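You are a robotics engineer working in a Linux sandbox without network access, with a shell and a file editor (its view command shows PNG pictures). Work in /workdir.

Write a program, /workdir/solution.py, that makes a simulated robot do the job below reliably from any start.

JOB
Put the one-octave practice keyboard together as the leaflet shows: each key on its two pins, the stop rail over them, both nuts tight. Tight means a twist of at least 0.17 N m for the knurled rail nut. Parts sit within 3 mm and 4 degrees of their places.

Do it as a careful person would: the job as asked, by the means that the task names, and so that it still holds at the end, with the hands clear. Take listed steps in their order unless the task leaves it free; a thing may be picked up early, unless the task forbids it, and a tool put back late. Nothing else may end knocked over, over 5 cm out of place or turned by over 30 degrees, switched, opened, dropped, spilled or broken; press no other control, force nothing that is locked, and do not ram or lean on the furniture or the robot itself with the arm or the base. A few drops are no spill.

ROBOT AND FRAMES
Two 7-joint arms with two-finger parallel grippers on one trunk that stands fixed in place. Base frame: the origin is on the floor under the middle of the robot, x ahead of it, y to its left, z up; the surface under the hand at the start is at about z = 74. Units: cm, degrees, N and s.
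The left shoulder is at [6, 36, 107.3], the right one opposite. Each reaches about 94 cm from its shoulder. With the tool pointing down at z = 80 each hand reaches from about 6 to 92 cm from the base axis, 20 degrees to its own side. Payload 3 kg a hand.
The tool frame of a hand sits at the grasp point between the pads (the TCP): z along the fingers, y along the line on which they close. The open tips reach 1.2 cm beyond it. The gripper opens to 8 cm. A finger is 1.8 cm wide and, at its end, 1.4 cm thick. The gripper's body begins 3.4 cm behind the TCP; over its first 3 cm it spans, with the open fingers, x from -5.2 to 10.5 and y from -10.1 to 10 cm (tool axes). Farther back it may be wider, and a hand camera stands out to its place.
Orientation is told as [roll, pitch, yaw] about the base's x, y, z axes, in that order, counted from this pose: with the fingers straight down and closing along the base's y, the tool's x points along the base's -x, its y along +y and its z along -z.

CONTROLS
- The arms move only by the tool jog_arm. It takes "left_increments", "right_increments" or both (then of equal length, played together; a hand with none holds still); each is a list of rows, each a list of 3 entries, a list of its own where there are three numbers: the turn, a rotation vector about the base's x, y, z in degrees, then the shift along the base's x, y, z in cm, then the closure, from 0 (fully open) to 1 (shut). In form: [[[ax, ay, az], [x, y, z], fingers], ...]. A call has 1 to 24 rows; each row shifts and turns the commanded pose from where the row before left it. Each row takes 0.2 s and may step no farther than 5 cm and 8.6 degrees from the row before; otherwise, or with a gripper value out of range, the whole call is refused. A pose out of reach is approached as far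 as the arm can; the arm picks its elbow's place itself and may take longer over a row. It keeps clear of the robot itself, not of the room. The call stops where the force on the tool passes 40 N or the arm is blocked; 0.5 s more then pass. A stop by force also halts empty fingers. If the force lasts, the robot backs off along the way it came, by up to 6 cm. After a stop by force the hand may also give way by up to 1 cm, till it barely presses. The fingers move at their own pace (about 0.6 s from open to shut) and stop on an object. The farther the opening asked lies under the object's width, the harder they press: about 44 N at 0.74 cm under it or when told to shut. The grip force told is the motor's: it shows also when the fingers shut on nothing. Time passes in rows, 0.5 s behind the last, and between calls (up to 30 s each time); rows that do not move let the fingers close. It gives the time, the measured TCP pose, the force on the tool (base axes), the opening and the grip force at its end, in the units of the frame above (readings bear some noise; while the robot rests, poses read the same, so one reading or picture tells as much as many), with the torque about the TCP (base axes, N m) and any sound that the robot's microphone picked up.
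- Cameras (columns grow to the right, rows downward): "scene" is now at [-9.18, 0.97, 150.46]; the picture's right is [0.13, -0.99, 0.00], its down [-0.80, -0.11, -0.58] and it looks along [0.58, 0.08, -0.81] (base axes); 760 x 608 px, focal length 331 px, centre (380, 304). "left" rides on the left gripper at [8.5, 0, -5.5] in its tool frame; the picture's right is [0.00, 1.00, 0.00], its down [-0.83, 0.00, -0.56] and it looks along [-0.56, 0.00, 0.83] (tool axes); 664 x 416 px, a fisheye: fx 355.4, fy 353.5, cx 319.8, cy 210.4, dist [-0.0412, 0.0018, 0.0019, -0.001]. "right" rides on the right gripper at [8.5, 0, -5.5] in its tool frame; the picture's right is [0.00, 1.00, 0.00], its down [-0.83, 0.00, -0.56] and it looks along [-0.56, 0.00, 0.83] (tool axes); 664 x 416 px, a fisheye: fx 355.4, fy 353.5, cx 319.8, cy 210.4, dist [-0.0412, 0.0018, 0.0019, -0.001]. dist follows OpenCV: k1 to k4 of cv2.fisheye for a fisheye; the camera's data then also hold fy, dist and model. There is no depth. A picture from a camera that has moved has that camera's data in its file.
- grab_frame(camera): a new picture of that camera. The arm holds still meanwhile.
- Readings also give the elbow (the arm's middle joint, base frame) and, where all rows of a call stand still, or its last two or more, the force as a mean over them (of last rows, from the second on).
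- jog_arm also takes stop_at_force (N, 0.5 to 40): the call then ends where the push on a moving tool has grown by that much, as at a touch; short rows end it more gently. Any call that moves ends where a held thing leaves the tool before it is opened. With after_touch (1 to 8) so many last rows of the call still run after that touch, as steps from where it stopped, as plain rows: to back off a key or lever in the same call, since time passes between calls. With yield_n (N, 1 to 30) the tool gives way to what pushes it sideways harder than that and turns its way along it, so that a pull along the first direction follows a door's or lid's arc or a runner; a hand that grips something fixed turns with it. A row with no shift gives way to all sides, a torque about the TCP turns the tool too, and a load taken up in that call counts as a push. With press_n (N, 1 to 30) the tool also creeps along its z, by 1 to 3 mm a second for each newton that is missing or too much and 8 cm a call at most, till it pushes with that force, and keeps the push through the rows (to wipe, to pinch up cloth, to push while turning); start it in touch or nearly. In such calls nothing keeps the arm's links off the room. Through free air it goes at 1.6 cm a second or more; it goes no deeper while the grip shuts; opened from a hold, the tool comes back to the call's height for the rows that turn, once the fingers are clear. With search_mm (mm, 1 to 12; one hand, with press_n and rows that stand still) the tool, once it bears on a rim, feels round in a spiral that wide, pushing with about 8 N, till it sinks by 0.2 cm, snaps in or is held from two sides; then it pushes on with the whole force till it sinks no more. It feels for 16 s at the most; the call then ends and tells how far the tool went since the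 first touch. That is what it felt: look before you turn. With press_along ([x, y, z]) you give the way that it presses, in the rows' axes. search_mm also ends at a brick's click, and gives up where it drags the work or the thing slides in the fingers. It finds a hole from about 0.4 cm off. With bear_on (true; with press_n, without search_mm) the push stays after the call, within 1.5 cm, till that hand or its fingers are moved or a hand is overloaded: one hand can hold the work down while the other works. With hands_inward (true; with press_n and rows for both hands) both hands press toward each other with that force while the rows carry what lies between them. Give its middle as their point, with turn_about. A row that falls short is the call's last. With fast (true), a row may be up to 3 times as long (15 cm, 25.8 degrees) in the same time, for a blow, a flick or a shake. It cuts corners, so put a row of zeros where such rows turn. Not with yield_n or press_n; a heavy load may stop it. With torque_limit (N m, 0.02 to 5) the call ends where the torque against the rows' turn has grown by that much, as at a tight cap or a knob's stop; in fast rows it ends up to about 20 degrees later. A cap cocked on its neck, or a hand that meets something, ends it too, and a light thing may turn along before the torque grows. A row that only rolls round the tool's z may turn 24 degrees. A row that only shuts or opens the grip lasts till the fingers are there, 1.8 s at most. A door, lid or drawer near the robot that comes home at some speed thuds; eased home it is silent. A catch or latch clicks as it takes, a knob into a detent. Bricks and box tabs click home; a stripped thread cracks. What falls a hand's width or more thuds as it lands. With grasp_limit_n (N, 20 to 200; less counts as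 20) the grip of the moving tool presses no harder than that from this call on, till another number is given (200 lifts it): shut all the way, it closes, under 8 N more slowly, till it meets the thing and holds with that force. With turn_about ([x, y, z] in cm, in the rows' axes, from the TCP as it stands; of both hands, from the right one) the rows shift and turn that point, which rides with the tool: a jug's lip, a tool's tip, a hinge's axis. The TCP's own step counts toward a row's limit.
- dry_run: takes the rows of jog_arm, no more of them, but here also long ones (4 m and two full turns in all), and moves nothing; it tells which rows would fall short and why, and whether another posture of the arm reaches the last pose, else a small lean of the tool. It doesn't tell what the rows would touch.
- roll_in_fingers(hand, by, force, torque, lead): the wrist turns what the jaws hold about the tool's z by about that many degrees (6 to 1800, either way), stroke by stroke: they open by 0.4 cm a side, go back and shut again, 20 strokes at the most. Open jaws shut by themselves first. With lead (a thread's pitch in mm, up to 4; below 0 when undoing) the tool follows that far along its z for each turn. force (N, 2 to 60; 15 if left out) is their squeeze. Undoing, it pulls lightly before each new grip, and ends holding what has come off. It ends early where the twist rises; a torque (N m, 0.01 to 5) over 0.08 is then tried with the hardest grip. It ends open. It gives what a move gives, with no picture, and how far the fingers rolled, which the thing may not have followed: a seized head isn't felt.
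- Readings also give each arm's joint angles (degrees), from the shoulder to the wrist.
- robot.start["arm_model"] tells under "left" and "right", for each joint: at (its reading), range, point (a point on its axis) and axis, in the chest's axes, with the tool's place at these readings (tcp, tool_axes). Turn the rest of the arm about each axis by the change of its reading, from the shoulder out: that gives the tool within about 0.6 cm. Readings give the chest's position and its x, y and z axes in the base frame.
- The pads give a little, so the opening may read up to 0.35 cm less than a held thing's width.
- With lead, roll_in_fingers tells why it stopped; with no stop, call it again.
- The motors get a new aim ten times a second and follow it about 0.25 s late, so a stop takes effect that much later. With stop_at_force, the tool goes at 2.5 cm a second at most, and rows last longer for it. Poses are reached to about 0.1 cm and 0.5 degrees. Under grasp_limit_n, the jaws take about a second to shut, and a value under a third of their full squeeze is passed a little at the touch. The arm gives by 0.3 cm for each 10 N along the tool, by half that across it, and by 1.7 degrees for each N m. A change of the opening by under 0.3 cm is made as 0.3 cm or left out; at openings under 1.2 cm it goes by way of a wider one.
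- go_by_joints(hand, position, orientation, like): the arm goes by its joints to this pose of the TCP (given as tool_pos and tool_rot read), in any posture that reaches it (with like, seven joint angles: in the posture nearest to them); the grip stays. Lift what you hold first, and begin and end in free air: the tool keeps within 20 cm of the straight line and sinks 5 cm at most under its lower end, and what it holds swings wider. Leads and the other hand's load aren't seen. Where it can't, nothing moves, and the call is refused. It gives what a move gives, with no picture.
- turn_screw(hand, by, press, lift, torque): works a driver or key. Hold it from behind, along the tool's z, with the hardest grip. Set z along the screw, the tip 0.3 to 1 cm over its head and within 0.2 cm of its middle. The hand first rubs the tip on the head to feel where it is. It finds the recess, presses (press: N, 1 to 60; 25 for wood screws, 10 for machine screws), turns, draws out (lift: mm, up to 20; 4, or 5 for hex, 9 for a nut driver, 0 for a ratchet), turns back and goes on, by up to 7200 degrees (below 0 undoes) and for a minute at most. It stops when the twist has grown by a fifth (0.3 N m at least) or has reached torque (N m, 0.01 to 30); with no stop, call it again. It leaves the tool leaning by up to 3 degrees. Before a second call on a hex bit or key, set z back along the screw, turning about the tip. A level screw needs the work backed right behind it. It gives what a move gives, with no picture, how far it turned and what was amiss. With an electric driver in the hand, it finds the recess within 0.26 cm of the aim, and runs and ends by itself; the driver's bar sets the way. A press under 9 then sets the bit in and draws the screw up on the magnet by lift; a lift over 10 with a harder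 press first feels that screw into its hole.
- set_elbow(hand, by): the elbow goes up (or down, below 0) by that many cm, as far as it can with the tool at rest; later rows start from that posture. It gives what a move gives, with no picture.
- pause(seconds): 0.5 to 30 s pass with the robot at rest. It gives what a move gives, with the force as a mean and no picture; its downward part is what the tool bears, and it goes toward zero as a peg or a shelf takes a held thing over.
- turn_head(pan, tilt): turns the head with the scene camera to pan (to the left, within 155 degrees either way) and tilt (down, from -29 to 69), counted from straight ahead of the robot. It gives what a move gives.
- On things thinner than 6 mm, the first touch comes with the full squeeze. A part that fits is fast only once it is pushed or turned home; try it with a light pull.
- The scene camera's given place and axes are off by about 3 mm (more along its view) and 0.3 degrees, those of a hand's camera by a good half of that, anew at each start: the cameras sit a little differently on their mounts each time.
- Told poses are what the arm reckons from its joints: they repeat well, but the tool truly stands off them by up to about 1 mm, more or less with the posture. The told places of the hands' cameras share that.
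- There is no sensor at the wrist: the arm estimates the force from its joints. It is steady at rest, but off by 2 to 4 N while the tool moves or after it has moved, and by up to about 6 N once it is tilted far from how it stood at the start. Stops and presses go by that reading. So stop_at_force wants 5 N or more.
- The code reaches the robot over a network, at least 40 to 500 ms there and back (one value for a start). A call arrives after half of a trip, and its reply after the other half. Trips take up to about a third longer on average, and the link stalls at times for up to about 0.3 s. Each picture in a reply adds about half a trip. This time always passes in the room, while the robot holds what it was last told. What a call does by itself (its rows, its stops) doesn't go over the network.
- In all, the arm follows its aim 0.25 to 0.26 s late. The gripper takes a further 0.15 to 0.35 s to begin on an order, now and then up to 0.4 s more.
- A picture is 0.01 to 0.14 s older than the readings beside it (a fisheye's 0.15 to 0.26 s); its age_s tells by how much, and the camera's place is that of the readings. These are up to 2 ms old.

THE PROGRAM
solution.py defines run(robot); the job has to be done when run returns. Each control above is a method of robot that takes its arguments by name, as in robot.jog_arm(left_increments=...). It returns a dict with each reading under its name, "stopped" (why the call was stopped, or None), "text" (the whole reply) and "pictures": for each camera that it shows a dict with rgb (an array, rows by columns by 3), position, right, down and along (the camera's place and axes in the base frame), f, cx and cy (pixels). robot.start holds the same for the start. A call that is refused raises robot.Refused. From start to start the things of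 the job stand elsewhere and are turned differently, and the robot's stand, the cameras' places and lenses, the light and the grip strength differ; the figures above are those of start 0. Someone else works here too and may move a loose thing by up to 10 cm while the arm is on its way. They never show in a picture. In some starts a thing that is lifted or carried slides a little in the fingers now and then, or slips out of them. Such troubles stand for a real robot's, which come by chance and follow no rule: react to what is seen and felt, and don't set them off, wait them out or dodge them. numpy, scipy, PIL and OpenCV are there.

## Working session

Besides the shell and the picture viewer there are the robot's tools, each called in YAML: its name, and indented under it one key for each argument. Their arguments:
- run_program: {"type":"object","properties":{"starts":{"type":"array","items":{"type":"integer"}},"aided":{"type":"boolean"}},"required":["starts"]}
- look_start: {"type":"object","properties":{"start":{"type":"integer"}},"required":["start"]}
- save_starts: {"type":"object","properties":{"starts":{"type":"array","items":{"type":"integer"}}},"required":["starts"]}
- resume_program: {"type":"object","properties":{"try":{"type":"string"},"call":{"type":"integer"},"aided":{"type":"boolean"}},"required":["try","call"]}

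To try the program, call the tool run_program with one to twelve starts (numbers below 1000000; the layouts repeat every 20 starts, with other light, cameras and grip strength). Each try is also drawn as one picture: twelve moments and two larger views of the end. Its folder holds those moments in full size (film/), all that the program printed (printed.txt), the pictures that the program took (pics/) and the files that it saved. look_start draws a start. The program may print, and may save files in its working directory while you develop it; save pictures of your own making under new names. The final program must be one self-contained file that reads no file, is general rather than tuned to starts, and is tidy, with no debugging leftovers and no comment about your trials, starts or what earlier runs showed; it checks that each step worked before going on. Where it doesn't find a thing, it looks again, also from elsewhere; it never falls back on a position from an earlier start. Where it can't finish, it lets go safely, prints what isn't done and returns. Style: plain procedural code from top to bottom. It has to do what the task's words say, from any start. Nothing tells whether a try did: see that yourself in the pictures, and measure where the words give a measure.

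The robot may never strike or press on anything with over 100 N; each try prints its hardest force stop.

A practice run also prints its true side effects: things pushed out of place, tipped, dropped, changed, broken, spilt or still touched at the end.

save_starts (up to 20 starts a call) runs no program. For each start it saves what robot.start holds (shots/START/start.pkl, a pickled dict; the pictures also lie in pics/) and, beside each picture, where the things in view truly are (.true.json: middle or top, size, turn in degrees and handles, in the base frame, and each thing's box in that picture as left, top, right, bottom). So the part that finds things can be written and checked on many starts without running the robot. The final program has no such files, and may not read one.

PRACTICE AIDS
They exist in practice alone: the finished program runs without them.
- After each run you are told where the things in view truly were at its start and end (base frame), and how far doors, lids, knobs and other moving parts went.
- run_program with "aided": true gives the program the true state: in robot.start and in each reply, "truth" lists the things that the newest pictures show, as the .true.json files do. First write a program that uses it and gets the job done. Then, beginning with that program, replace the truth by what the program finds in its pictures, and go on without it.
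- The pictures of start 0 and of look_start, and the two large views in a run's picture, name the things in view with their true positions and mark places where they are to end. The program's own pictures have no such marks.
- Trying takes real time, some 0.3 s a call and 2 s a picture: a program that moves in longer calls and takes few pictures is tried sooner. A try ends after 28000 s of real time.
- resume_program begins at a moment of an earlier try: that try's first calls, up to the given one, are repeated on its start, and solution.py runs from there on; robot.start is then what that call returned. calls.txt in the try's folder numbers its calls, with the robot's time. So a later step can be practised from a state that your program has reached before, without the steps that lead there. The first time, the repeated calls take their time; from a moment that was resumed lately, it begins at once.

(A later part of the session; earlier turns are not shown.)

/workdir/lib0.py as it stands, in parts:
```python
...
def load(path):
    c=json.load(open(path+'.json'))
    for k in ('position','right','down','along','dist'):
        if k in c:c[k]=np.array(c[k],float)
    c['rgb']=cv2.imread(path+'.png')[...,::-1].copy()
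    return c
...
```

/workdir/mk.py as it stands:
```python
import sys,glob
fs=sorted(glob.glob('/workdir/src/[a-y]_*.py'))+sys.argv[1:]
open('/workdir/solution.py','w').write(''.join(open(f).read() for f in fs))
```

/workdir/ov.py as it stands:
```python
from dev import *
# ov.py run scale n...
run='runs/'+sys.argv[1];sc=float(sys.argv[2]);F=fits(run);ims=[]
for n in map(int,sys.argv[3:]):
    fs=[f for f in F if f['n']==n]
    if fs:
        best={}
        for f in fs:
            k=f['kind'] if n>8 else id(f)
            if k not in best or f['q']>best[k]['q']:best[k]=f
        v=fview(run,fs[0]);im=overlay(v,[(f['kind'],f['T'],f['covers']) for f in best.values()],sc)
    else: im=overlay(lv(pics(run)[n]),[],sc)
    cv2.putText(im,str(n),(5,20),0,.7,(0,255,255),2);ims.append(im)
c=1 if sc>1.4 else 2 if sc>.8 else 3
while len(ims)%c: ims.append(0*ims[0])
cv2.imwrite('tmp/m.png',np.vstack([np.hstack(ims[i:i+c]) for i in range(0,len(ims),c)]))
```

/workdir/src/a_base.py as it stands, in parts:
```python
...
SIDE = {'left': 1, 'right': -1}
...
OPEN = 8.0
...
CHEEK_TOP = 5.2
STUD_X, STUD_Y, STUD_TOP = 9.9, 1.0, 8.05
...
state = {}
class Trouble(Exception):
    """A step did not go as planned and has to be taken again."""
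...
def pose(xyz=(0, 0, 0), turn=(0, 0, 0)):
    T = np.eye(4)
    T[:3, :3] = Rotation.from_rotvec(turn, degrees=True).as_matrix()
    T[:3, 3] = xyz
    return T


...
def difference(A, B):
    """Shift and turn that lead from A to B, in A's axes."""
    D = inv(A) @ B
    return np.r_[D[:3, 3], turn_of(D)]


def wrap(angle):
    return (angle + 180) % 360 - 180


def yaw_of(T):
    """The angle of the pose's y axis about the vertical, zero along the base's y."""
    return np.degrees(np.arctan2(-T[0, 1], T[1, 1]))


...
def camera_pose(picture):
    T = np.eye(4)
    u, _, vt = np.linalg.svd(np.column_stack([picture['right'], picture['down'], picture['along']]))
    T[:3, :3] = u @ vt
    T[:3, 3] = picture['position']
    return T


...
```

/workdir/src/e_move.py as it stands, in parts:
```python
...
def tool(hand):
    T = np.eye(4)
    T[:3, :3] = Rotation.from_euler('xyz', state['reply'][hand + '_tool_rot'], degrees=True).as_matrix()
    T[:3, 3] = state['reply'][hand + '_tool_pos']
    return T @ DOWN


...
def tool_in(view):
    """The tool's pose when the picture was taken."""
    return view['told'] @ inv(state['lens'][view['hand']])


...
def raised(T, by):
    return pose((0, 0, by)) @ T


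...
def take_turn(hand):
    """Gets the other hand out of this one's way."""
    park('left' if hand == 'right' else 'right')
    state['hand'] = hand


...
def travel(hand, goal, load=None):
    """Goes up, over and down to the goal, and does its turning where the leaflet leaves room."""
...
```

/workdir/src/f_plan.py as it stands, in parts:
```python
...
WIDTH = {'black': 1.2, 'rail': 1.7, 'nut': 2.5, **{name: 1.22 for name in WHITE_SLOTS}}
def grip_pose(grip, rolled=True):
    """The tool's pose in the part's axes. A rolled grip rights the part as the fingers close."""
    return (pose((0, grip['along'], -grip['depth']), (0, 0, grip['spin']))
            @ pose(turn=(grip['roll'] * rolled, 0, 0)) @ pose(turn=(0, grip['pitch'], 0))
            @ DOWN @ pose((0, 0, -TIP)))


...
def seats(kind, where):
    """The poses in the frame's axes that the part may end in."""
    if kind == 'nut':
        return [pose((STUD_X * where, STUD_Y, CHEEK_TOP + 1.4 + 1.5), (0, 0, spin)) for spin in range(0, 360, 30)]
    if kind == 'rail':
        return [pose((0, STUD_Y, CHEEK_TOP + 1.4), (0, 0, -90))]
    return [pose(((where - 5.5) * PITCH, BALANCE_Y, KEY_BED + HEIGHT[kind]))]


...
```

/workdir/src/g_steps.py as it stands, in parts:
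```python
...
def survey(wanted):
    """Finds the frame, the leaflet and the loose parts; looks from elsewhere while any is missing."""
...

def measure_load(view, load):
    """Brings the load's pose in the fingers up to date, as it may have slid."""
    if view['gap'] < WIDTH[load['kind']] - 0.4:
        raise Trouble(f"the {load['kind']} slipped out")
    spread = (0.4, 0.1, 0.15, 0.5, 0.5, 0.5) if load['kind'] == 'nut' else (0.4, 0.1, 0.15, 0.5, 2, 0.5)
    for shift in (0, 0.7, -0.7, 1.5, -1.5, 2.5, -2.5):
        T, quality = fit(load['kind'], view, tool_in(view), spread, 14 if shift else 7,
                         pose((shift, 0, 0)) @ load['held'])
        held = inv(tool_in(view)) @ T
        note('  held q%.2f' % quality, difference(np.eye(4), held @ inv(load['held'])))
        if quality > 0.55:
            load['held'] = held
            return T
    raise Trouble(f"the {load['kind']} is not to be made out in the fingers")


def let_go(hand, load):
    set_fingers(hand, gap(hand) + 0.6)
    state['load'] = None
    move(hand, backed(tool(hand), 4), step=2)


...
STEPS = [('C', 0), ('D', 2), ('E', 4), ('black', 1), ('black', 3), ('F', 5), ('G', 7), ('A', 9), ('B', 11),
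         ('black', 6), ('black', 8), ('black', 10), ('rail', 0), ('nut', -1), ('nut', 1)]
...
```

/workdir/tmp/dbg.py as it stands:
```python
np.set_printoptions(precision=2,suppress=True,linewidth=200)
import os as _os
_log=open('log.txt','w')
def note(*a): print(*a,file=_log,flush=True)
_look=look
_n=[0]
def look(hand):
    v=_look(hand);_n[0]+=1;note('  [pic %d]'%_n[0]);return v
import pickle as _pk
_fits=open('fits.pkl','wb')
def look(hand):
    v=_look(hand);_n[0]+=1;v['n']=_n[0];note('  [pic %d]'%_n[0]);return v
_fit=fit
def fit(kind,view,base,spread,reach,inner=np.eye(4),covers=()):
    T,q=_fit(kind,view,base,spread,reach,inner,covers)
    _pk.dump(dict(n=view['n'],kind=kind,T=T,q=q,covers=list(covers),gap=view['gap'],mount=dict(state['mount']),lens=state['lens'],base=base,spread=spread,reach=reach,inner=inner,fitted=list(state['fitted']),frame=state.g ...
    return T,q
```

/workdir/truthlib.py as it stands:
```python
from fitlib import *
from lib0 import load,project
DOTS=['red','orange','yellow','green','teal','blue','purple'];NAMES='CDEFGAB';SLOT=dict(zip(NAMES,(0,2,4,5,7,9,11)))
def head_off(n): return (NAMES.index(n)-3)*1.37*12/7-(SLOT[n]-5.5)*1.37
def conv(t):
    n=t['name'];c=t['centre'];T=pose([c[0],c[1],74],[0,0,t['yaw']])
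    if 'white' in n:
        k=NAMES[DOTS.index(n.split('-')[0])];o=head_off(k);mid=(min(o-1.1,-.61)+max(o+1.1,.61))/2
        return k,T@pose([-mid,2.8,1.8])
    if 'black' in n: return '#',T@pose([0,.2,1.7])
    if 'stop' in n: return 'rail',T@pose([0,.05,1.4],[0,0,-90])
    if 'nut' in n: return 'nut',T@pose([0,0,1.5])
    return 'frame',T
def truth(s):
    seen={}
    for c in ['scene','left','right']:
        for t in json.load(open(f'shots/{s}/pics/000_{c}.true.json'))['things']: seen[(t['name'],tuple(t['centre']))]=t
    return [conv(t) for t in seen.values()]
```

View /workdir/tmp/m.png

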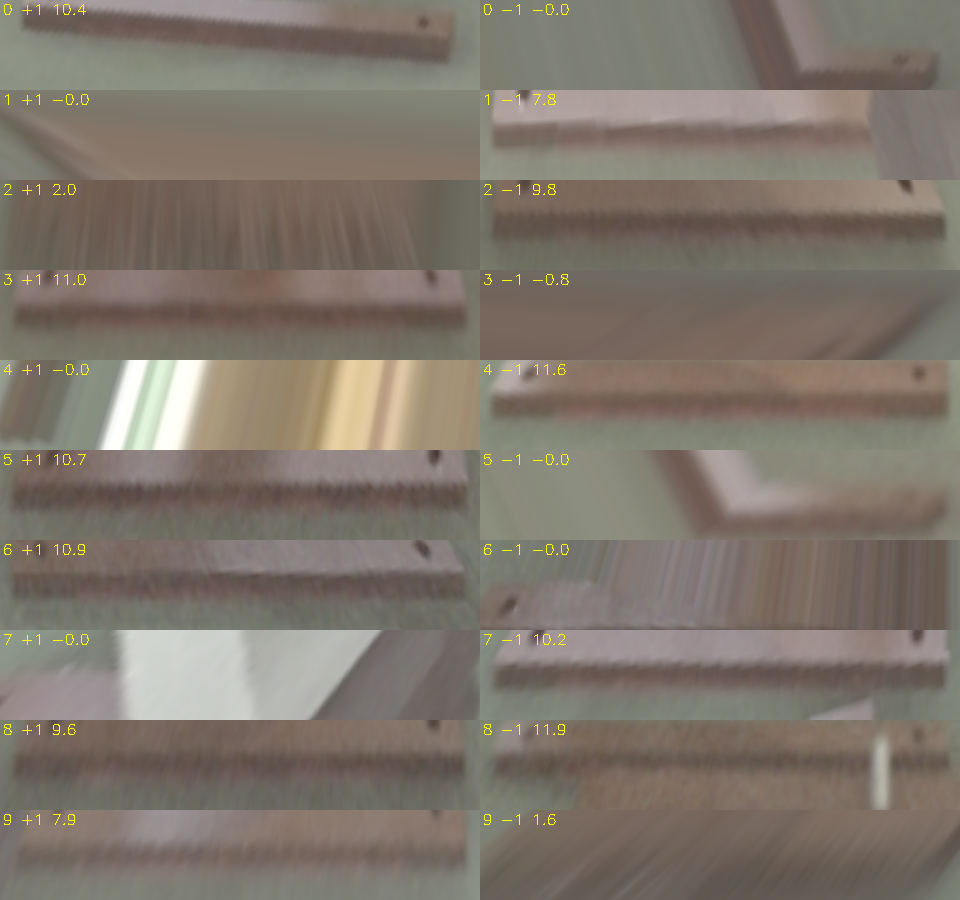

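```bash
cd /workdir && python - <<'EOF'
from dev import *
for s in range(20):
    T=[T for n,T in truth(s) if n=='rail'];F=[T for n,T in truth(s) if n=='frame'][0]
    print(s,[(t[:2,3].round(0).tolist(),round(wrap(yaw_of(t)+90))) for t in T],'frame',F[:2,3],round(yaw_of(F)))
EOF
cat > tmp/t_rail.py <<'EOF'

def run(robot):
    state.clear()
    state.update(robot=robot, reply=robot.start, fitted=[], parts=[], load=None, calibrated=set(), hand='left',
                 opening={hand: OPEN for hand in SIDE}, mount={hand: np.eye(4) for hand in SIDE})
    state['lens'] = {hand: inv(tool(hand)) @ camera_pose(robot.start['pictures'][hand]) for hand in SIDE}
    survey([k for k,_ in STEPS])
    T=[p['pose'] for p in state['parts'] if p['kind']=='rail'][0]
    hand='left' if T[1,3]>0 else 'right'
    take_turn(hand)
    for spin in (0,180):
        g=dict(along=0,spin=spin,roll=0,pitch=0,depth=.95)
        travel(hand,raised(T@grip_pose(g),5));look(hand)
EOF
python mk.py tmp/dbg.py tmp/t_rail.py
```

```text
0 [([73.0, 37.0], -45)] frame [45.4  0.9] -89
1 [([68.0, 29.0], 92)] frame [53.7  3. ] 87
2 [([58.0, 42.0], 169)] frame [52.1 -8. ] -89
3 [([73.0, 21.0], -88)] frame [53.3 -5.9] -89
4 [([69.0, 60.0], -177)] frame [61.6 13.9] -90
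5 [([80.0, 37.0], -64)] frame [54.3  3.5] -89
6 [([80.0, 32.0], -89)] frame [56.   3.8] -93
7 [([74.0, 14.0], 102)] frame [53.7 10. ] -91
8 [([67.0, 24.0], 178)] frame [58.3  7.4] -92
9 [([64.0, 25.0], -103)] frame [48.7 -7.5] -86
10 [([77.0, 23.0], -94)] frame [60.  -8.7] -88
11 [([73.0, 39.0], 103)] frame [54.5  6.4] -96
12 [([77.0, 29.0], 105)] frame [55.1  2.8] -85
13 [([70.0, 17.0], -92)] frame [50.1 13.5] -90
14 [([67.0, 39.0], -69)] frame [44.1  9.3] -88
15 [([82.0, 35.0], 41)] frame [50.9 -1.1] -93
16 [([64.0, 45.0], 170)] frame [39.5 -2.3] -84
17 [([75.0, 39.0], 83)] frame [55.1  3.3] -93
18 [([69.0, 36.0], -94)] frame [49.7 -1.4] -86
19 [([68.0, 8.0], 174)] frame [64.5 -7.7] 90
```

run_program:
  starts: [2]

```text
start 2: the program ran to its end; ended at 49 s after 24 calls; force stops 0; side effects: none; picture: runs/014_start2/film.png
truly, at the start (base frame, cm): keyboard frame middle [52.1, -8.0, 78.0], turned -89.0 degrees; yellow-dotted white key middle [51.3, 7.9, 74.9], turned -90.0 degrees; black key middle [58.1, 13.4, 75.4], turned -94.0 degrees; blue-dotted white key middle [51.5, 19.8, 74.9], turned -92.0 degrees; red-dotted white key middle [51.3, 25.7, 74.9], turned -87.0 degrees; black key middle [52.1, 29.8, 75.4], turned -90.0 degrees; green-dotted white key middle [49.8, 34.8, 74.9], turned -89.0 degrees; black key middle [72.7, -17.9, 75.4], turned 163.0 degrees; purple-dotted white key middle [53.2, -23.9, 74.9], turned -95.0 degrees; black key middle [47.0, -56.2, 75.4], turned 72.0 degrees; orange-dotted white key middle [51.2, -41.6, 74.9], turned -92.0 degrees; black key middle [56.2, -33.6, 75.4], turned -109.0 degrees; teal-dotted white key middle [56.6, -48.0, 74.9], turned -86.0 degrees; key stop rail middle [57.9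, 42.2, 74.7], turned 169.0 degrees; knurled rail nut middle [74.6, 8.3, 74.7], turned -22.0 degrees; knurled rail nut middle [72.7, -35.5, 74.7], turned -12.0 degrees
truly, at the end (base frame, cm): keyboard frame middle [52.1, -8.0, 78.0], turned -89.0 degrees; yellow-dotted white key middle [51.3, 7.9, 74.9], turned -90.0 degrees; black key middle [58.1, 13.4, 75.4], turned -94.0 degrees; blue-dotted white key middle [51.5, 19.8, 74.9], turned -92.0 degrees; red-dotted white key middle [51.3, 25.7, 74.9], turned -87.0 degrees; black key middle [52.1, 29.8, 75.4], turned -90.0 degrees; green-dotted white key middle [49.8, 34.8, 74.9], turned -89.0 degrees; black key middle [72.7, -17.9, 75.4], turned 163.0 degrees; purple-dotted white key middle [53.2, -23.9, 74.9], turned -95.0 degrees; black key middle [47.0, -56.2, 75.4], turned 72.0 degrees; orange-dotted white key middle [51.2, -41.6, 74.9], turned -92.0 degrees; black key middle [56.2, -33.6, 75.4], turned -109.0 degrees; teal-dotted white key middle [56.6, -48.0, 74.9], turned -86.0 degrees; key stop rail middle [57.9, 42.2, 74.7], turned 169.0 degrees; knurled rail nut middle [74.6, 8.3, 74.7], turned -22.0 degrees; knurled rail nut middle [72.7, -35.5, 74.7], turned -12.0 degrees
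```

```bash
cd /workdir && python ov.py 014_start2 1.2 9 10; cat runs/014_start2/log.txt | tail -5
```

```text
  [pic 8]
survey ['D', 'E', 'C', 'A', 'B', 'G', 'F', 'black', 'black', 'black', 'black', 'black', 'rail', 'nut', 'nut'] True True
  frame q0.76 [ 0.45 -0.29 -0.09 -0.01 -0.   -0.25]
  [pic 9]
  [pic 10]
```

View /workdir/tmp/m.png

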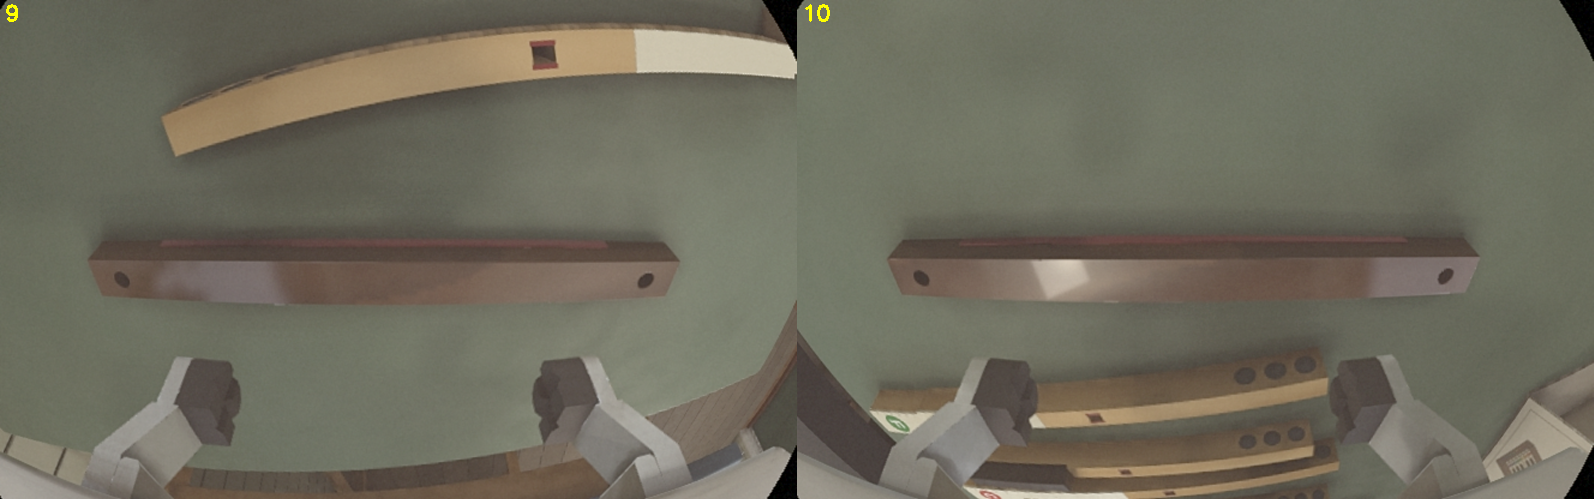

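```bash
cd /workdir && python - <<'EOF'
s=open('src/f_plan.py').read()
s=s.replace("return [pose((0, STUD_Y, CHEEK_TOP + 1.4), (0, 0, -90))]","return [pose((0, STUD_Y, CHEEK_TOP + 1.4), (0, 0, spin)) for spin in (-90, 90)]")
open('src/f_plan.py','w').write(s)
s=open('src/g_steps.py').read()
a=s.index("def measure_load(");b=s.index("def let_go(")
s=s[:a]+'''def measure_load(view, load):
    """Brings the load's pose in the fingers up to date, as it may have slid."""
    kind = load['kind']
    if view['gap'] < WIDTH[kind] - 0.4:
        raise Trouble(f'the {kind} slipped out')
    free = (0.4, 0.1, 0.15, 0.5, 0.5 if kind == 'nut' else 2, 0.5)
    tries = [(0, 0, (0.05, 0.03, 0.03, 0.2, 0.3, 0.1), 3)] if 'quality' in load else []
    tries += [(0, 0, free, 7)]
    tries += [(shift, pitch, free, 14) for pitch in (0, 6, -6) for shift in (0, 0.7, -0.7, 1.5, -1.5, 2.5, -2.5)]
    for shift, pitch, spread, reach in tries:
        T, quality = fit(kind, view, tool_in(view), spread, reach, pose((shift, 0, 0), (0, pitch, 0)) @ load['held'])
        held = inv(tool_in(view)) @ T
        note('  held q%.2f' % quality, difference(np.eye(4), held @ inv(load['held'])))
        if quality > 0.58:
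            load.update(held=held, quality=quality)
            return T
    raise Trouble(f'the {kind} is not to be made out in the fingers')


'''+s[b:]
open('src/g_steps.py','w').write(s)
EOF
python mk.py tmp/dbg.py
```

```text
(no output)
```

run_program:
  starts: [12]

```text
start 12: the program ran to its end; ended at 889 s after 576 calls; force stops 0; side effects: none; picture: runs/015_start12/film.png
truly, at the start (base frame, cm): keyboard frame middle [55.1, 2.8, 78.0], turned -85.0 degrees; yellow-dotted white key middle [54.6, 19.1, 74.9], turned -87.0 degrees; black key middle [58.4, 23.5, 75.4], turned -92.0 degrees; blue-dotted white key middle [52.5, 29.1, 74.9], turned -85.0 degrees; red-dotted white key middle [54.9, 35.3, 74.9], turned -88.0 degrees; black key middle [55.6, 39.8, 75.4], turned -88.0 degrees; green-dotted white key middle [52.8, 50.6, 74.9], turned -123.0 degrees; black key middle [58.3, -13.7, 75.4], turned -94.0 degrees; purple-dotted white key middle [54.5, -17.7, 74.9], turned -90.0 degrees; black key middle [55.3, -23.6, 75.4], turned -79.0 degrees; orange-dotted white key middle [52.1, -32.9, 74.9], turned -95.0 degrees; black key middle [76.9, -30.6, 75.4], turned -134.0 degrees; teal-dotted white key middle [53.6, -50.4, 74.9], turned -51.0 degrees; key stop rail middle [77.3, 28.6, 74.7], turned 105.0 degrees; knurled rail nut middle [83.4, -1.1, 74.7], turned 175.0 degrees; knurled rail nut middle [73.7, -15.8, 74.7], turned -139.0 degrees
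truly, at the end (base frame, cm): keyboard frame middle [55.1, 2.9, 78.0], turned -85.0 degrees; yellow-dotted white key middle [55.2, 5.3, 78.2], turned -85.0 degrees; black key middle [58.4, -0.2, 78.7], turned -85.0 degrees; blue-dotted white key middle [55.9, -1.7, 78.2], turned -85.0 degrees; red-dotted white key middle [54.9, 9.9, 78.2], turned -85.0 degrees; black key middle [57.6, 9.3, 78.7], turned -85.0 degrees; green-dotted white key middle [55.5, 3.0, 78.2], turned -85.0 degrees; black key middle [58.6, -3.0, 78.7], turned -85.0 degrees; purple-dotted white key middle [56.1, -4.1, 78.2], turned -85.0 degrees; black key middle [58.2, 2.4, 78.7], turned -85.0 degrees; orange-dotted white key middle [55.1, 7.6, 78.2], turned -85.0 degrees; black key middle [57.8, 6.6, 78.7], turned -85.0 degrees; teal-dotted white key middle [55.7, 0.6, 78.2], turned -85.0 degrees; key stop rail middle [77.2, 28.5, 74.7], turned 105.0 degrees; knurled rail nut middle [83.4, -1.1, 74.7], turned 175.0 degrees; knurled rail nut middle [73.7, -15.8, 74.7], turned -139.0 degrees
Trying again: the rail does not go into its place
Trying again: the rail does not go into its place
Trying again: the rail does not go into its place
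Not done: rail 0
Not done: nut -1
Not done: nut 1
```

```bash
cd /workdir; R=$(ls -d runs/* | tail -1); grep -v -E "^   line|\[pic" $R/log.txt | cut -c1-260 | tail -n +45
```

```text
  held q1.00 [-0.01  0.04  0.03 -0.01  0.92  0.02]
  held q1.00 [ 0.   -0.    0.    0.    0.05  0.01]
  frame q0.85 [ 0.03  0.13 -0.   -0.01 -0.    0.18]
  held q1.00 [ 0.    0.    0.   -0.    0.04 -0.01]
  frame q0.76 [ 0.01 -0.02  0.01  0.01  0.01 -0.06]
  held q1.00 [-0.    0.01  0.   -0.    0.03  0.05]
  frame q0.78 [-0.06 -0.01  0.04  0.02  0.01 -0.05]
  in True [-0.02 -0.02 -0.01  0.02 -0.02 -0.02] [-0.8, 1.4, -1.6]
  frame q0.73 [ 0.04 -0.01  0.02  0.03 -0.    0.12]
  seat q0.81 [-0.    0.03  0.13  0.03  0.03  0.18]
black 1 left {'along': 3.5, 'spin': 90, 'depth': 0.95, 'opening': 2.2} False 188.1
  close black q1.00 [-0.04 -0.01 -0.   -0.01  0.    0.03]
  close F q1.00 [ 0.01  0.09  0.   -0.    0.   -0.  ]
  grip {'along': 3.5, 'spin': 90, 'depth': 0.95, 'opening': 2.2}
  close black q1.00 [ 0.03 -0.04 -0.   -0.01 -0.    0.01]
  at [0.03 0.03 0.04 0.3  0.   0.34]
  gap 1.16
  held q1.00 [0.03 0.02 0.01 0.05 0.49 0.14]
  held q0.76 [ 0.01  0.   -0.    0.01  0.11  0.01]
  frame q0.71 [ 0.04  0.01  0.04  0.01 -0.   -0.1 ]
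  held q1.00 [ 0.    0.   -0.    0.01  0.03  0.01]
  frame q0.69 [-0.01 -0.03  0.01  0.   -0.01  0.07]
  held q1.00 [-0.01  0.01  0.    0.05 -0.06  0.1 ]
  frame q0.70 [ 0.   -0.01  0.02  0.01 -0.02 -0.03]
  in True [ 0.   -0.02 -0.08 -0.   -0.02 -0.13] [-0.6, 0.1, -1.0]
  frame q0.84 [-0.1   0.07  0.01 -0.   -0.02  0.19]
  seat q0.86 [ 0.02 -0.02  0.18 -0.02 -0.02  0.22]
black 3 right {'along': 3.5, 'spin': 90, 'depth': 0.95, 'opening': 2.2} False 221.0
  close black q1.00 [-0.31 -0.15  0.01  0.    0.   -0.12]
  grip {'along': 3.5, 'spin': 90, 'depth': 0.95, 'opening': 2.2}
  close black q1.00 [ 0.01 -0.02  0.01 -0.01 -0.    0.04]
  at [ 0.02 -0.04  0.02  0.4  -0.1   0.48]
  gap 1.16
  held q1.00 [0.07 0.01 0.   0.22 0.97 0.12]
  held q0.94 [ 0.01 -0.   -0.    0.01  0.08  0.02]
  frame q0.80 [-0.   -0.08  0.    0.    0.01 -0.04]
  held q1.00 [-0.    0.    0.    0.06 -0.02  0.04]
  frame q0.66 [-0.02 -0.03  0.03  0.02 -0.    0.05]
  held q1.00 [-0.    0.01 -0.    0.1  -0.05  0.11]
  frame q0.72 [-0.04  0.01  0.05  0.03 -0.   -0.06]
  in True [-0.03 -0.04 -0.03 -0.01 -0.04 -0.04] [1.2, 1.9, -0.6]
  frame q0.85 [ 0.02  0.01 -0.01  0.02 -0.   -0.  ]
  seat q0.83 [-0.04 -0.06  0.24 -0.06 -0.06  0.3 ]
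NOT SEATED black
F 5 left {'along': 3.5, 'spin': 90, 'depth': 0.95, 'opening': 2.22} False 266.6
  close F q1.00 [-0.04 -0.04  0.   -0.   -0.    0.  ]
  grip {'along': 3.5, 'spin': 90, 'depth': 0.95, 'opening': 2.22}
  close F q1.00 [ 0.01 -0.01  0.02 -0.01 -0.   -0.02]
  at [-0.05 -0.    0.02  0.1   0.    0.09]
  gap 1.16
  held q1.00 [-0.08  0.04  0.05 -0.    0.94  0.31]
  held q1.00 [-0.01 -0.01  0.01  0.    0.03  0.01]
  frame q0.83 [ 0.08  0.04 -0.05 -0.    0.    0.04]
  held q1.00 [ 0.    0.    0.   -0.    0.08 -0.04]
  frame q0.79 [-0.03  0.04  0.02 -0.01 -0.    0.02]
  held q1.00 [ 0.   -0.   -0.   -0.    0.06 -0.04]
  frame q0.79 [-0.08  0.02  0.03  0.01  0.01 -0.19]
  in True [ 0.01 -0.02  0.03 -0.01 -0.02  0.03] [-0.7, -0.1, -1.3]
  frame q0.80 [ 0.07 -0.07 -0.01  0.03 -0.    0.19]
  seat q0.73 [ 0.02  0.05  0.09 -0.04  0.05  0.13]
G 7 right {'along': 3.5, 'spin': 90, 'depth': 0.95, 'opening': 2.22} False 310.2
  close G q1.00 [-0.16  0.15  0.01  0.    0.    0.14]
  grip {'along': 3.5, 'spin': 90, 'depth': 0.95, 'opening': 2.22}
  close G q1.00 [-0.02  0.01  0.02 -0.01 -0.   -0.02]
  at [-0.01 -0.03 -0.03 -0.1  -0.    0.07]
  gap 1.16
  held q1.00 [ 0.07  0.04 -0.04 -0.    0.83 -0.14]
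  held q1.00 [ 0.    0.   -0.    0.    0.03  0.01]
  frame q0.87 [-0.04  0.02  0.07  0.03 -0.    0.03]
  held q1.00 [ 0.    0.    0.    0.    0.04 -0.  ]
  frame q0.83 [-0.05 -0.02  0.07  0.01  0.   -0.11]
  held q1.00 [-0.   -0.    0.    0.    0.01  0.01]
  frame q0.75 [ 0.01 -0.02  0.11  0.03  0.01 -0.02]
  in True [-0.01 -0.02  0.07  0.02 -0.02  0.06] [0.4, 1.8, 0.6]
  frame q0.79 [ 0.06 -0.02  0.08  0.02 -0.    0.  ]
  seat q0.73 [-0.05  0.04  0.11 -0.03  0.04  0.13]
A 9 left {'along': 3.5, 'spin': 90, 'depth': 0.95, 'opening': 2.22} False 353.7
  close A q1.00 [-0.    0.15  0.   -0.   -0.   -0.03]
  grip {'along': 3.5, 'spin': 90, 'depth': 0.95, 'opening': 2.22}
  close A q1.00 [ 0.04 -0.07  0.   -0.01 -0.    0.01]
  at [ 0.08  0.01  0.03  0.   -0.1   0.18]
  gap 1.16
  held q1.00 [0.02 0.03 0.01 0.01 0.51 0.08]
  held q1.00 [-0.    0.    0.01 -0.    0.09 -0.  ]
  frame q0.88 [ 0.01  0.07  0.02 -0.01  0.    0.08]
  held q1.00 [-0.   -0.    0.    0.    0.08  0.03]
  frame q0.83 [-0.02 -0.    0.04  0.    0.01 -0.02]
  held q1.00 [-0.   -0.   -0.    0.    0.05  0.02]
  frame q0.86 [-0.02 -0.03  0.04  0.01  0.01  0.06]
  in True [-0.01 -0.01 -0.07  0.05 -0.01  0.02] [0.2, 1.0, -1.0]
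  frame q0.79 [ 0.04  0.    0.02  0.01  0.01 -0.04]
  seat q0.84 [-0.03  0.    0.14  0.02  0.    0.16]
B 11 right {'along': 6.5, 'spin': 90, 'depth': 0.95, 'opening': 2.22, 'cost': 1.2} False 391.2
  close B q1.00 [-0.31  0.16  0.02  0.01  0.    0.18]
  close black q1.00 [-0.24  0.23  0.02  0.01 -0.    0.13]
  close black q0.93 [-0.33  0.12  0.02  0.01  0.    0.2 ]
  grip {'along': 3.5, 'spin': 90, 'depth': 0.75, 'opening': 2.22, 'cost': 1.6}
  close B q1.00 [ 0.03 -0.15  0.05  0.01 -0.    0.02]
  at [ 0.04 -0.03 -0.04  0.2   0.1   0.06]
  gap 1.16
  held q1.00 [ 0.02  0.04 -0.07 -0.01  0.7  -0.05]
  held q1.00 [ 0.   -0.    0.    0.    0.04 -0.  ]
  frame q0.92 [-0.03  0.03  0.1   0.01  0.01 -0.02]
  held q1.00 [ 0.    0.   -0.    0.    0.01 -0.01]
  frame q0.95 [-0.02 -0.02  0.09  0.03  0.03 -0.01]
  held q1.00 [-0.   -0.   -0.    0.   -0.04 -0.01]
  frame q0.92 [0.02 0.04 0.07 0.02 0.01 0.  ]
  in True [-0.03  0.01 -0.02 -0.05  0.01 -0.1 ] [-0.7, 1.0, 0.2]
  frame q0.84 [ 0.01 -0.04  0.11  0.01  0.01 -0.05]
  seat q0.81 [-0.03  0.05  0.09 -0.05  0.05  0.04]
black 6 right {'along': 3.5, 'spin': 90, 'depth': 0.95, 'opening': 2.2} False 429.6
  close black q1.00 [ 0.05 -0.09  0.   -0.    0.   -0.01]
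  grip {'along': 3.5, 'spin': 90, 'depth': 0.95, 'opening': 2.2}
  close black q1.00 [-0.07 -0.03  0.05  0.01  0.    0.03]
  at [ 0.02  0.09 -0.06  0.1   0.1   0.08]
  gap 1.16
  held q1.00 [ 0.06  0.04 -0.15  0.25  0.6   0.03]
  held q1.00 [ 0.   -0.   -0.    0.02  0.03 -0.  ]
  frame q0.95 [ 0.    0.    0.1   0.05 -0.    0.12]
  held q1.00 [-0.   -0.    0.    0.02  0.    0.  ]
  frame q0.94 [-0.03 -0.01  0.12  0.04  0.01 -0.01]
  held q1.00 [-0.    0.    0.    0.01  0.01 -0.01]
  frame q0.96 [-0.03  0.07  0.15  0.03  0.   -0.05]
  in True [ 0.03 -0.04  0.03  0.01 -0.04  0.05] [0.6, 1.7, 0.5]
  frame q0.83 [ 0.08 -0.07  0.09  0.02 -0.    0.05]
  seat q1.00 [ 0.03 -0.05  0.26  0.   -0.05  0.32]
NOT SEATED black
black 8 left {'along': 3.5, 'spin': 90, 'depth': 0.75, 'opening': 2.2, 'cost': 1.6} False 467.5
  close black q1.00 [-0.04  0.15 -0.   -0.01  0.   -0.04]
  grip {'along': 3.5, 'spin': 90, 'depth': 0.75, 'opening': 2.2, 'cost': 1.6}
  close black q1.00 [-0.   -0.15  0.   -0.01 -0.   -0.02]
  at [-0.04 -0.01 -0.03  0.    0.   -0.1 ]
  gap 1.16
  held q1.00 [ 0.02  0.05  0.01 -0.02  0.69  0.04]
  held q0.99 [ 0.    0.   -0.   -0.01 -0.   -0.01]
  frame q0.86 [-0.03  0.04  0.02 -0.01  0.01  0.04]
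  held q1.00 [ 0.   -0.   -0.   -0.01 -0.01 -0.01]
  frame q0.90 [-0.02  0.01  0.04 -0.    0.02 -0.04]
  held q1.00 [-0.    0.    0.   -0.02 -0.04 -0.02]
  frame q0.79 [ 0.   -0.02  0.05  0.01  0.01  0.06]
  in True [-0.01 -0.03  0.05 -0.02 -0.03  0.04] [-0.8, -0.4, -0.9]
  frame q0.77 [ 0.04 -0.01  0.   -0.   -0.   -0.04]
  seat q0.83 [-0.05 -0.01  0.17 -0.05 -0.01  0.19]
black 10 right {'along': 3.5, 'spin': 90, 'depth': 0.75, 'opening': 2.2, 'cost': 1.6} False 503.9
  close black q1.00 [ 0.01 -0.17 -0.   -0.   -0.   -0.01]
  grip {'along': 3.5, 'spin': 90, 'depth': 0.75, 'opening': 2.2, 'cost': 1.6}
  close black q1.00 [-0.02 -0.05 -0.01 -0.01 -0.    0.01]
  at [ 0.03 -0.07 -0.02 -0.1   0.   -0.43]
  gap 1.16
  held q1.00 [ 0.07  0.07  0.03 -0.04  0.67 -0.3 ]
  held q0.93 [ 0.   -0.    0.   -0.    0.03 -0.03]
  frame q0.91 [-0.09 -0.1  -0.01  0.   -0.01 -0.03]
  held q1.00 [-0.   -0.    0.   -0.    0.01 -0.02]
  frame q0.97 [-0.07 -0.01  0.01  0.01  0.01 -0.25]
STOP stopped in row 5 (right hand): the force on the tool changed by as much as was asked; the commanded pose now lies on the row's line, as far along as the tool got
  held q1.00 [-0.01 -0.01 -0.   -0.03  0.04 -0.07]
  frame q0.97 [-0.   -0.01  0.02  0.01  0.01 -0.07]
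  in False [-0.    0.11  1.45  0.02  0.11  1.48] [-0.8, -0.7, -1.4]
  held q0.79 [ 0.    0.   -0.   -0.01  0.04 -0.03]
  frame q0.93 [ 0.03 -0.01 -0.02 -0.   -0.01  0.29]
  held q1.00 [ 0.    0.   -0.    0.    0.02 -0.03]
  frame q1.00 [-0.02  0.01  0.02  0.01  0.   -0.17]
  held q1.00 [-0.01 -0.    0.    0.02 -0.03 -0.03]
  frame q0.94 [ 0.   -0.07  0.    0.    0.    0.08]
  in True [ 0.02 -0.1   0.02  0.04 -0.1   0.06] [-0.2, 0.0, 0.1]
  frame q0.86 [ 0.05  0.04 -0.04  0.01 -0.02  0.05]
  seat q0.83 [-0.03 -0.06  0.22 -0.   -0.06  0.31]
NOT SEATED black
rail 0 left {'along': 4, 'spin': -90, 'depth': 0.95, 'opening': 2.7} False 555.6
  close rail q1.00 [0.09 0.09 0.   0.01 0.   0.12]
  grip {'along': 4, 'spin': -90, 'depth': 0.95, 'opening': 2.7}
  close rail q1.00 [-0.    0.02  0.04  0.01  0.   -0.04]
  at [-0.03 -0.03 -0.02 -0.2  -0.    0.05]
  gap 1.71
  held q1.00 [ 0.03  0.05 -0.16 -0.01  0.06 -0.15]
  held q1.00 [-0.01  0.   -0.   -0.   -0.03 -0.01]
  frame q1.00 [ 0.05  0.15  0.02  0.   -0.01  0.02]
  held q0.88 [ 0.   -0.   -0.01 -0.   -0.03 -0.  ]
  frame q1.00 [ 0.04 -0.02  0.01 -0.   -0.   -0.  ]
STOP stopped in row 5 (left hand): the force on the tool changed by as much as was asked; the commanded pose now lies on the row's line, as far along as the tool got
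  held q1.00 [-0.    0.   -0.   -0.   -0.04  0.03]
  frame q1.00 [ 0.07  0.02  0.03 -0.   -0.   -0.06]
  in False [-0.03  0.03  2.13 -0.    0.03  2.11] [-0.6, 1.9, -1.4]
  held q0.88 [ 0.   -0.   -0.   -0.   -0.04  0.03]
  frame q1.00 [-0.01 -0.    0.01  0.   -0.01  0.01]
  held q0.75 [-0.01 -0.    0.   -0.   -0.04  0.02]
  frame q1.00 [ 0.01 -0.01  0.02 -0.01 -0.    0.04]
STOP stopped in row 4 (left hand): the force on the tool changed by as much as was asked; the commanded pose now lies on the row's line, as far along as the tool got
  held q1.00 [ 0.01  0.   -0.01 -0.    0.    0.02]
  frame q1.00 [ 0.01 -0.    0.02 -0.   -0.   -0.03]
  in False [-0.1  -0.03  2.2  -0.04 -0.03  2.21] [-0.6, 1.3, -0.6]
  held q1.00 [-0.   -0.    0.    0.   -0.05  0.01]
  frame q1.00 [ 0.    0.02  0.01  0.    0.   -0.  ]
  held q0.75 [-0.    0.   -0.   -0.    0.    0.01]
  frame q1.00 [-0.04  0.01  0.01  0.   -0.   -0.03]
STOP stopped in row 4 (left hand): the force on the tool changed by as much as was asked; the commanded pose now lies on the row's line, as far along as the tool got
  held q1.00 [ 0.   -0.    0.   -0.   -0.06  0.02]
  frame q1.00 [ 0.03 -0.01  0.02 -0.   -0.    0.04]
  in False [-0.1  -0.02  2.21 -0.05 -0.02  2.21] [0.0, 0.8, 0.2]
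  held q0.88 [-0.   -0.   -0.    0.   -0.    0.04]
  frame q1.00 [-0.01 -0.01  0.01  0.    0.   -0.03]
  held q1.00 [-0.   -0.   -0.01  0.   -0.01  0.01]
  frame q1.00 [ 0.01 -0.01  0.01 -0.   -0.    0.02]
STOP stopped in row 4 (left hand): the force on the tool changed by as much as was asked; the commanded pose now lies on the row's line, as far along as the tool got
  held q1.00 [-0.01  0.   -0.    0.   -0.03  0.01]
  frame q1.00 [-0.01  0.02  0.    0.   -0.    0.03]
  in False [-0.    0.07  2.16 -0.1   0.07  2.13] [-0.8, 1.0, -0.8]
TROUBLE the rail does not go into its place 630.2
STOP stopped in row 17 (left hand): the force on the tool changed by as much as was asked; the commanded pose now lies on the row's line, as far along as the tool got
survey ['rail', 'nut', 'nut'] True True
  frame q0.90 [-0.21  0.36  0.01 -0.   -0.   -0.84]
rail 0 left {'along': 4, 'spin': -90, 'depth': 0.95, 'opening': 2.7} False 669.0
  close rail q1.00 [ 0.07  0.11 -0.01  0.02 -0.   -0.03]
  grip {'along': 4, 'spin': -90, 'depth': 0.95, 'opening': 2.7}
  close rail q1.00 [-0.    0.    0.04  0.01  0.   -0.02]
  at [ 0.02 -0.04  0.    0.    0.2  -0.23]
  gap 1.71
  held q1.00 [ 0.06  0.02 -0.16 -0.02 -0.04 -0.11]
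  held q1.00 [-0.01 -0.   -0.01 -0.    0.04 -0.02]
  frame q1.00 [ 0.04  0.09  0.01 -0.   -0.   -0.07]
  held q0.88 [ 0.    0.01 -0.   -0.   -0.04 -0.04]
  frame q1.00 [ 0.06 -0.03  0.02 -0.01 -0.    0.  ]
STOP stopped in row 5 (left hand): the force on the tool changed by as much as was asked; the commanded pose now lies on the row's line, as far along as the tool got
  held q1.00 [-0.   -0.   -0.    0.    0.   -0.01]
  frame q1.00 [ 0.01  0.04  0.01  0.   -0.   -0.  ]
  in False [-0.    0.01  2.19 -0.06  0.01  2.19] [-0.8, 0.8, -0.8]
  held q1.00 [ 0.01  0.   -0.    0.    0.   -0.01]
  frame q1.00 [-0.01 -0.04  0.01 -0.   -0.   -0.02]
  held q1.00 [-0.    0.   -0.    0.    0.   -0.01]
  frame q1.00 [-0.01  0.03  0.03  0.   -0.01 -0.01]
STOP stopped in row 4 (left hand): the force on the tool changed by as much as was asked; the commanded pose now lies on the row's line, as far along as the tool got
  held q1.00 [-0.01 -0.    0.   -0.   -0.05  0.  ]
  frame q1.00 [ 0.03 -0.    0.01 -0.   -0.    0.02]
  in False [-0.02  0.08  2.14 -0.11  0.08  2.11] [-1.0, 0.6, -0.4]
  held q0.88 [ 0.    0.   -0.    0.   -0.   -0.01]
  frame q1.00 [-0.01  0.02  0.02  0.   -0.   -0.01]
  held q0.88 [ 0.    0.   -0.   -0.   -0.   -0.01]
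  frame q1.00 [-0.02 -0.01  0.02 -0.   -0.   -0.03]
STOP stopped in row 4 (left hand): the force on the tool changed by as much as was asked; the commanded pose now lies on the row's line, as far along as the tool got
  held q1.00 [ 0.   -0.    0.    0.   -0.04  0.  ]
  frame q1.00 [-0.   -0.01  0.01 -0.   -0.    0.05]
  in False [-0.17 -0.04  2.18 -0.1  -0.04  2.17] [-0.3, 0.2, 0.0]
  held q1.00 [ 0.   -0.   -0.    0.    0.    0.01]
  frame q0.75 [ 0.04  0.01  0.02 -0.   -0.01 -0.04]
  held q1.00 [ 0.  0. -0.  0. -0. -0.]
  frame q1.00 [-0.01  0.01  0.03 -0.   -0.01  0.04]
STOP stopped in row 5 (left hand): the force on the tool changed by as much as was asked; the commanded pose now lies on the row's line, as far along as the tool got
  held q1.00 [ 0.   -0.    0.    0.   -0.01 -0.01]
  frame q1.00 [-0.03 -0.01  0.01 -0.   -0.   -0.01]
  in False [-0.05 -0.05  2.16 -0.14 -0.05  2.17] [-0.1, 0.5, -0.9]
TROUBLE the rail does not go into its place 753.5
STOP stopped in row 17 (left hand): the force on the tool changed by as much as was asked; the commanded pose now lies on the row's line, as far along as the tool got
survey ['rail', 'nut', 'nut'] True True
  frame q0.59 [-0.17  0.11  0.01 -0.02 -0.01  1.23]
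rail 0 left {'along': 4, 'spin': -90, 'depth': 0.95, 'opening': 2.7} False 793.2
  close rail q0.96 [ 0.01  0.06 -0.01  0.02 -0.   -0.06]
  grip {'along': 4, 'spin': -90, 'depth': 0.95, 'opening': 2.7}
  close rail q1.00 [-0.    0.02  0.04  0.01 -0.   -0.02]
  at [-0.02  0.04  0.05  0.1   0.    0.42]
  gap 1.71
  held q1.00 [ 0.01  0.07 -0.18 -0.02  0.05  0.18]
  held q0.88 [ 0.    0.   -0.01 -0.   -0.    0.01]
  frame q0.70 [0.03 0.05 0.   0.   0.01 0.02]
  held q1.00 [-0.    0.   -0.    0.   -0.02  0.01]
  frame q0.73 [ 0.03  0.18 -0.05  0.01 -0.    0.88]
STOP stopped in row 5 (left hand): the force on the tool changed by as much as was asked; the commanded pose now lies on the row's line, as far along as the tool got
  held q1.00 [-0.    0.   -0.    0.   -0.    0.01]
  frame q0.75 [ 0.02  0.07  0.    0.   -0.02  0.64]
  in False [-0.07  0.01  2.18 -0.14  0.01  2.19] [-0.4, 0.6, -0.6]
  held q1.00 [0.   0.   0.   0.   0.02 0.01]
  frame q1.00 [-0.02  0.02  0.02  0.   -0.01  0.21]
  held q1.00 [ 0.   -0.   -0.    0.   -0.01 -0.  ]
  frame q1.00 [-0.01  0.    0.02 -0.   -0.    0.03]
STOP stopped in row 5 (left hand): the force on the tool changed by as much as was asked; the commanded pose now lies on the row's line, as far along as the tool got
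  held q1.00 [-0.    0.   -0.   -0.   -0.01  0.01]
  frame q1.00 [-0.03  0.01  0.01  0.   -0.    0.01]
  in False [-0.09  0.04  2.09 -0.02  0.04  2.11] [-1.6, 1.8, 1.2]
  held q1.00 [-0.   -0.    0.   -0.   -0.04  0.01]
  frame q1.00 [ 0.01  0.02  0.01  0.   -0.   -0.  ]
  held q1.00 [-0.    0.   -0.   -0.   -0.01  0.01]
  frame q1.00 [ 0.   -0.03  0.03 -0.   -0.01  0.02]
STOP stopped in row 5 (left hand): the force on the tool changed by as much as was asked; the commanded pose now lies on the row's line, as far along as the tool got
  held q1.00 [-0.    0.   -0.   -0.   -0.03  0.03]
  frame q1.00 [ 0.01  0.01  0.02 -0.   -0.    0.02]
  in False [-0.04  0.09  2.07  0.02  0.09  2.04] [-1.3, 0.3, -1.0]
  held q1.00 [ 0.   -0.    0.   -0.   -0.05  0.01]
  frame q0.75 [-0.   -0.    0.02 -0.   -0.01 -0.01]
  held q1.00 [ 0.   -0.   -0.01 -0.   -0.    0.02]
  frame q1.00 [ 0.03  0.    0.02 -0.   -0.    0.01]
STOP stopped in row 5 (left hand): the force on the tool changed by as much as was asked; the commanded pose now lies on the row's line, as far along as the tool got
  held q1.00 [ 0.01 -0.   -0.01 -0.   -0.04  0.03]
  frame q1.00 [ 0.01 -0.02  0.02 -0.   -0.   -0.01]
  in False [-0.11 -0.04  2.13 -0.05 -0.04  2.09] [-0.6, 1.2, -1.4]
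TROUBLE the rail does not go into its place 872.4
STOP stopped in row 17 (left hand): the force on the tool changed by as much as was asked; the commanded pose now lies on the row's line, as far along as the tool got
```

```bash
cd /workdir; grep -n -A32 "^rail 0" runs/015_start12/log.txt | head -48 | cut -c1-120
```

```text
367:rail 0 left {'along': 4, 'spin': -90, 'depth': 0.95, 'opening': 2.7} False 555.6
368-  [pic 106]
369-  close rail q1.00 [0.09 0.09 0.   0.01 0.   0.12]
370-  grip {'along': 4, 'spin': -90, 'depth': 0.95, 'opening': 2.7}
371-  [pic 107]
372-  close rail q1.00 [-0.    0.02  0.04  0.01  0.   -0.04]
373-  at [-0.03 -0.03 -0.02 -0.2  -0.    0.05]
374-  gap 1.71
375-  [pic 108]
376-  held q1.00 [ 0.03  0.05 -0.16 -0.01  0.06 -0.15]
377-  [pic 109]
378-  held q1.00 [-0.01  0.   -0.   -0.   -0.03 -0.01]
379-  frame q1.00 [ 0.05  0.15  0.02  0.   -0.01  0.02]
380-  [pic 110]
381-  held q0.88 [ 0.   -0.   -0.01 -0.   -0.03 -0.  ]
382-  frame q1.00 [ 0.04 -0.02  0.01 -0.   -0.   -0.  ]
383-   line [ 0.05  0.06  0.02  0.08  0.06 -0.05]
384-   line [-0.05 -0.03 -0.01 -0.02 -0.03 -0.05]
385-   line [-0.07  0.07 -0.11 -0.04  0.07  0.03]
386-   line [ 0.02 -0.06  0.04  0.05 -0.06  0.  ]
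387-   line [ 0.02 -0.06  0.04  0.05 -0.06  0.  ]
388-   line [-0.09  0.05  0.05 -0.06  0.05  0.01]
389-   line [ 0.12  0.04  0.03 -0.02  0.04 -0.01]
390-   line [ 0.   -0.03  0.02  0.03 -0.03 -0.02]
391-STOP stopped in row 5 (left hand): the force on the tool changed by as much as was asked; the commanded pose now lie
392-  [pic 111]
393-  held q1.00 [-0.    0.   -0.   -0.   -0.04  0.03]
394-  frame q1.00 [ 0.07  0.02  0.03 -0.   -0.   -0.06]
395-  in False [-0.03  0.03  2.13 -0.    0.03  2.11] [-0.6, 1.9, -1.4]
396-  [pic 112]
397-  held q0.88 [ 0.   -0.   -0.   -0.   -0.04  0.03]
398-  frame q1.00 [-0.01 -0.    0.01  0.   -0.01  0.01]
399-  [pic 113]
--
459:rail 0 left {'along': 4, 'spin': -90, 'depth': 0.95, 'opening': 2.7} False 669.0
460-  [pic 129]
461-  close rail q1.00 [ 0.07  0.11 -0.01  0.02 -0.   -0.03]
462-  grip {'along': 4, 'spin': -90, 'depth': 0.95, 'opening': 2.7}
463-  [pic 130]
464-  close rail q1.00 [-0.    0.    0.04  0.01  0.   -0.02]
465-  at [ 0.02 -0.04  0.    0.    0.2  -0.23]
466-  gap 1.71
467-  [pic 131]
468-  held q1.00 [ 0.06  0.02 -0.16 -0.02 -0.04 -0.11]
469-  [pic 132]
470-  held q1.00 [-0.01 -0.   -0.01 -0.    0.04 -0.02]
471-  frame q1.00 [ 0.04  0.09  0.01 -0.   -0.   -0.07]
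472-  [pic 133]
```

```bash
cd /workdir && python ov.py 015_start12 1.2 106 107 108 111; python res2.py rail 015_start12 | cut -c1-200
```

```text
held r0.4 far n 312 ok 1.00 px 0.06 cm 0.001 mad 0.27 c 7
held r0.4 near n 234 ok 1.00 px 0.02 cm 0.000 mad 0.33 c 7
held side 0.85 tail n 1716 ok 0.99 px -0.01 cm -0.000 mad 0.26 c 7
held side 0.85 wood n 835 ok 0.99 px 0.36 cm 0.013 mad 0.48 c 9
near r0.4 far n 24 ok 1.00 px 0.30 cm 0.008 mad 0.22 c 8
near r0.4 near n 18 ok 1.00 px 0.23 cm 0.006 mad 0.15 c 9
near side 0.85 ivory n 76 ok 1.00 px 0.90 cm 0.047 mad 0.13 c 20
near side 0.85 tail n 144 ok 1.00 px 1.09 cm 0.030 mad 0.30 c 8
near side 0.85 wood n 132 ok 1.00 px 1.00 cm 0.040 mad 0.21 c 11
table head n 6 ok 1.00 px 0.59 cm 0.046 mad 0.07 c 11
table r0.4 far n 48 ok 1.00 px -0.23 cm -0.014 mad 0.56 c 13
table r0.4 near n 36 ok 1.00 px 0.10 cm 0.008 mad 0.30 c 12
table side 0.85 ivory n 162 ok 1.00 px 0.87 cm 0.060 mad 0.28 c 11
table side 0.85 tail n 144 ok 1.00 px 1.12 cm 0.048 mad 0.30 c 10
table side 0.85 wood n 132 ok 1.00 px 0.94 cm 0.051 mad 0.30 c 10
table y-11.40 z0.0 n 33 ok 1.00 px -0.79 cm -0.122 mad 0.27 c 13
table [(106, 1.0), (129, 1.0), (152, 0.96)]
near [(107, 1.0), (130, 1.0), (153, 1.0)]
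held [(108, 1.0), (109, 1.0), (110, 0.88), (111, 1.0), (112, 0.88), (113, 0.75), (114, 1.0), (115, 1.0), (116, 0.75), (117, 1.0), (118, 0.88), (119, 1.0), (120, 1.0), (131, 1.0), (132, 1.0), (133, 0.8
```

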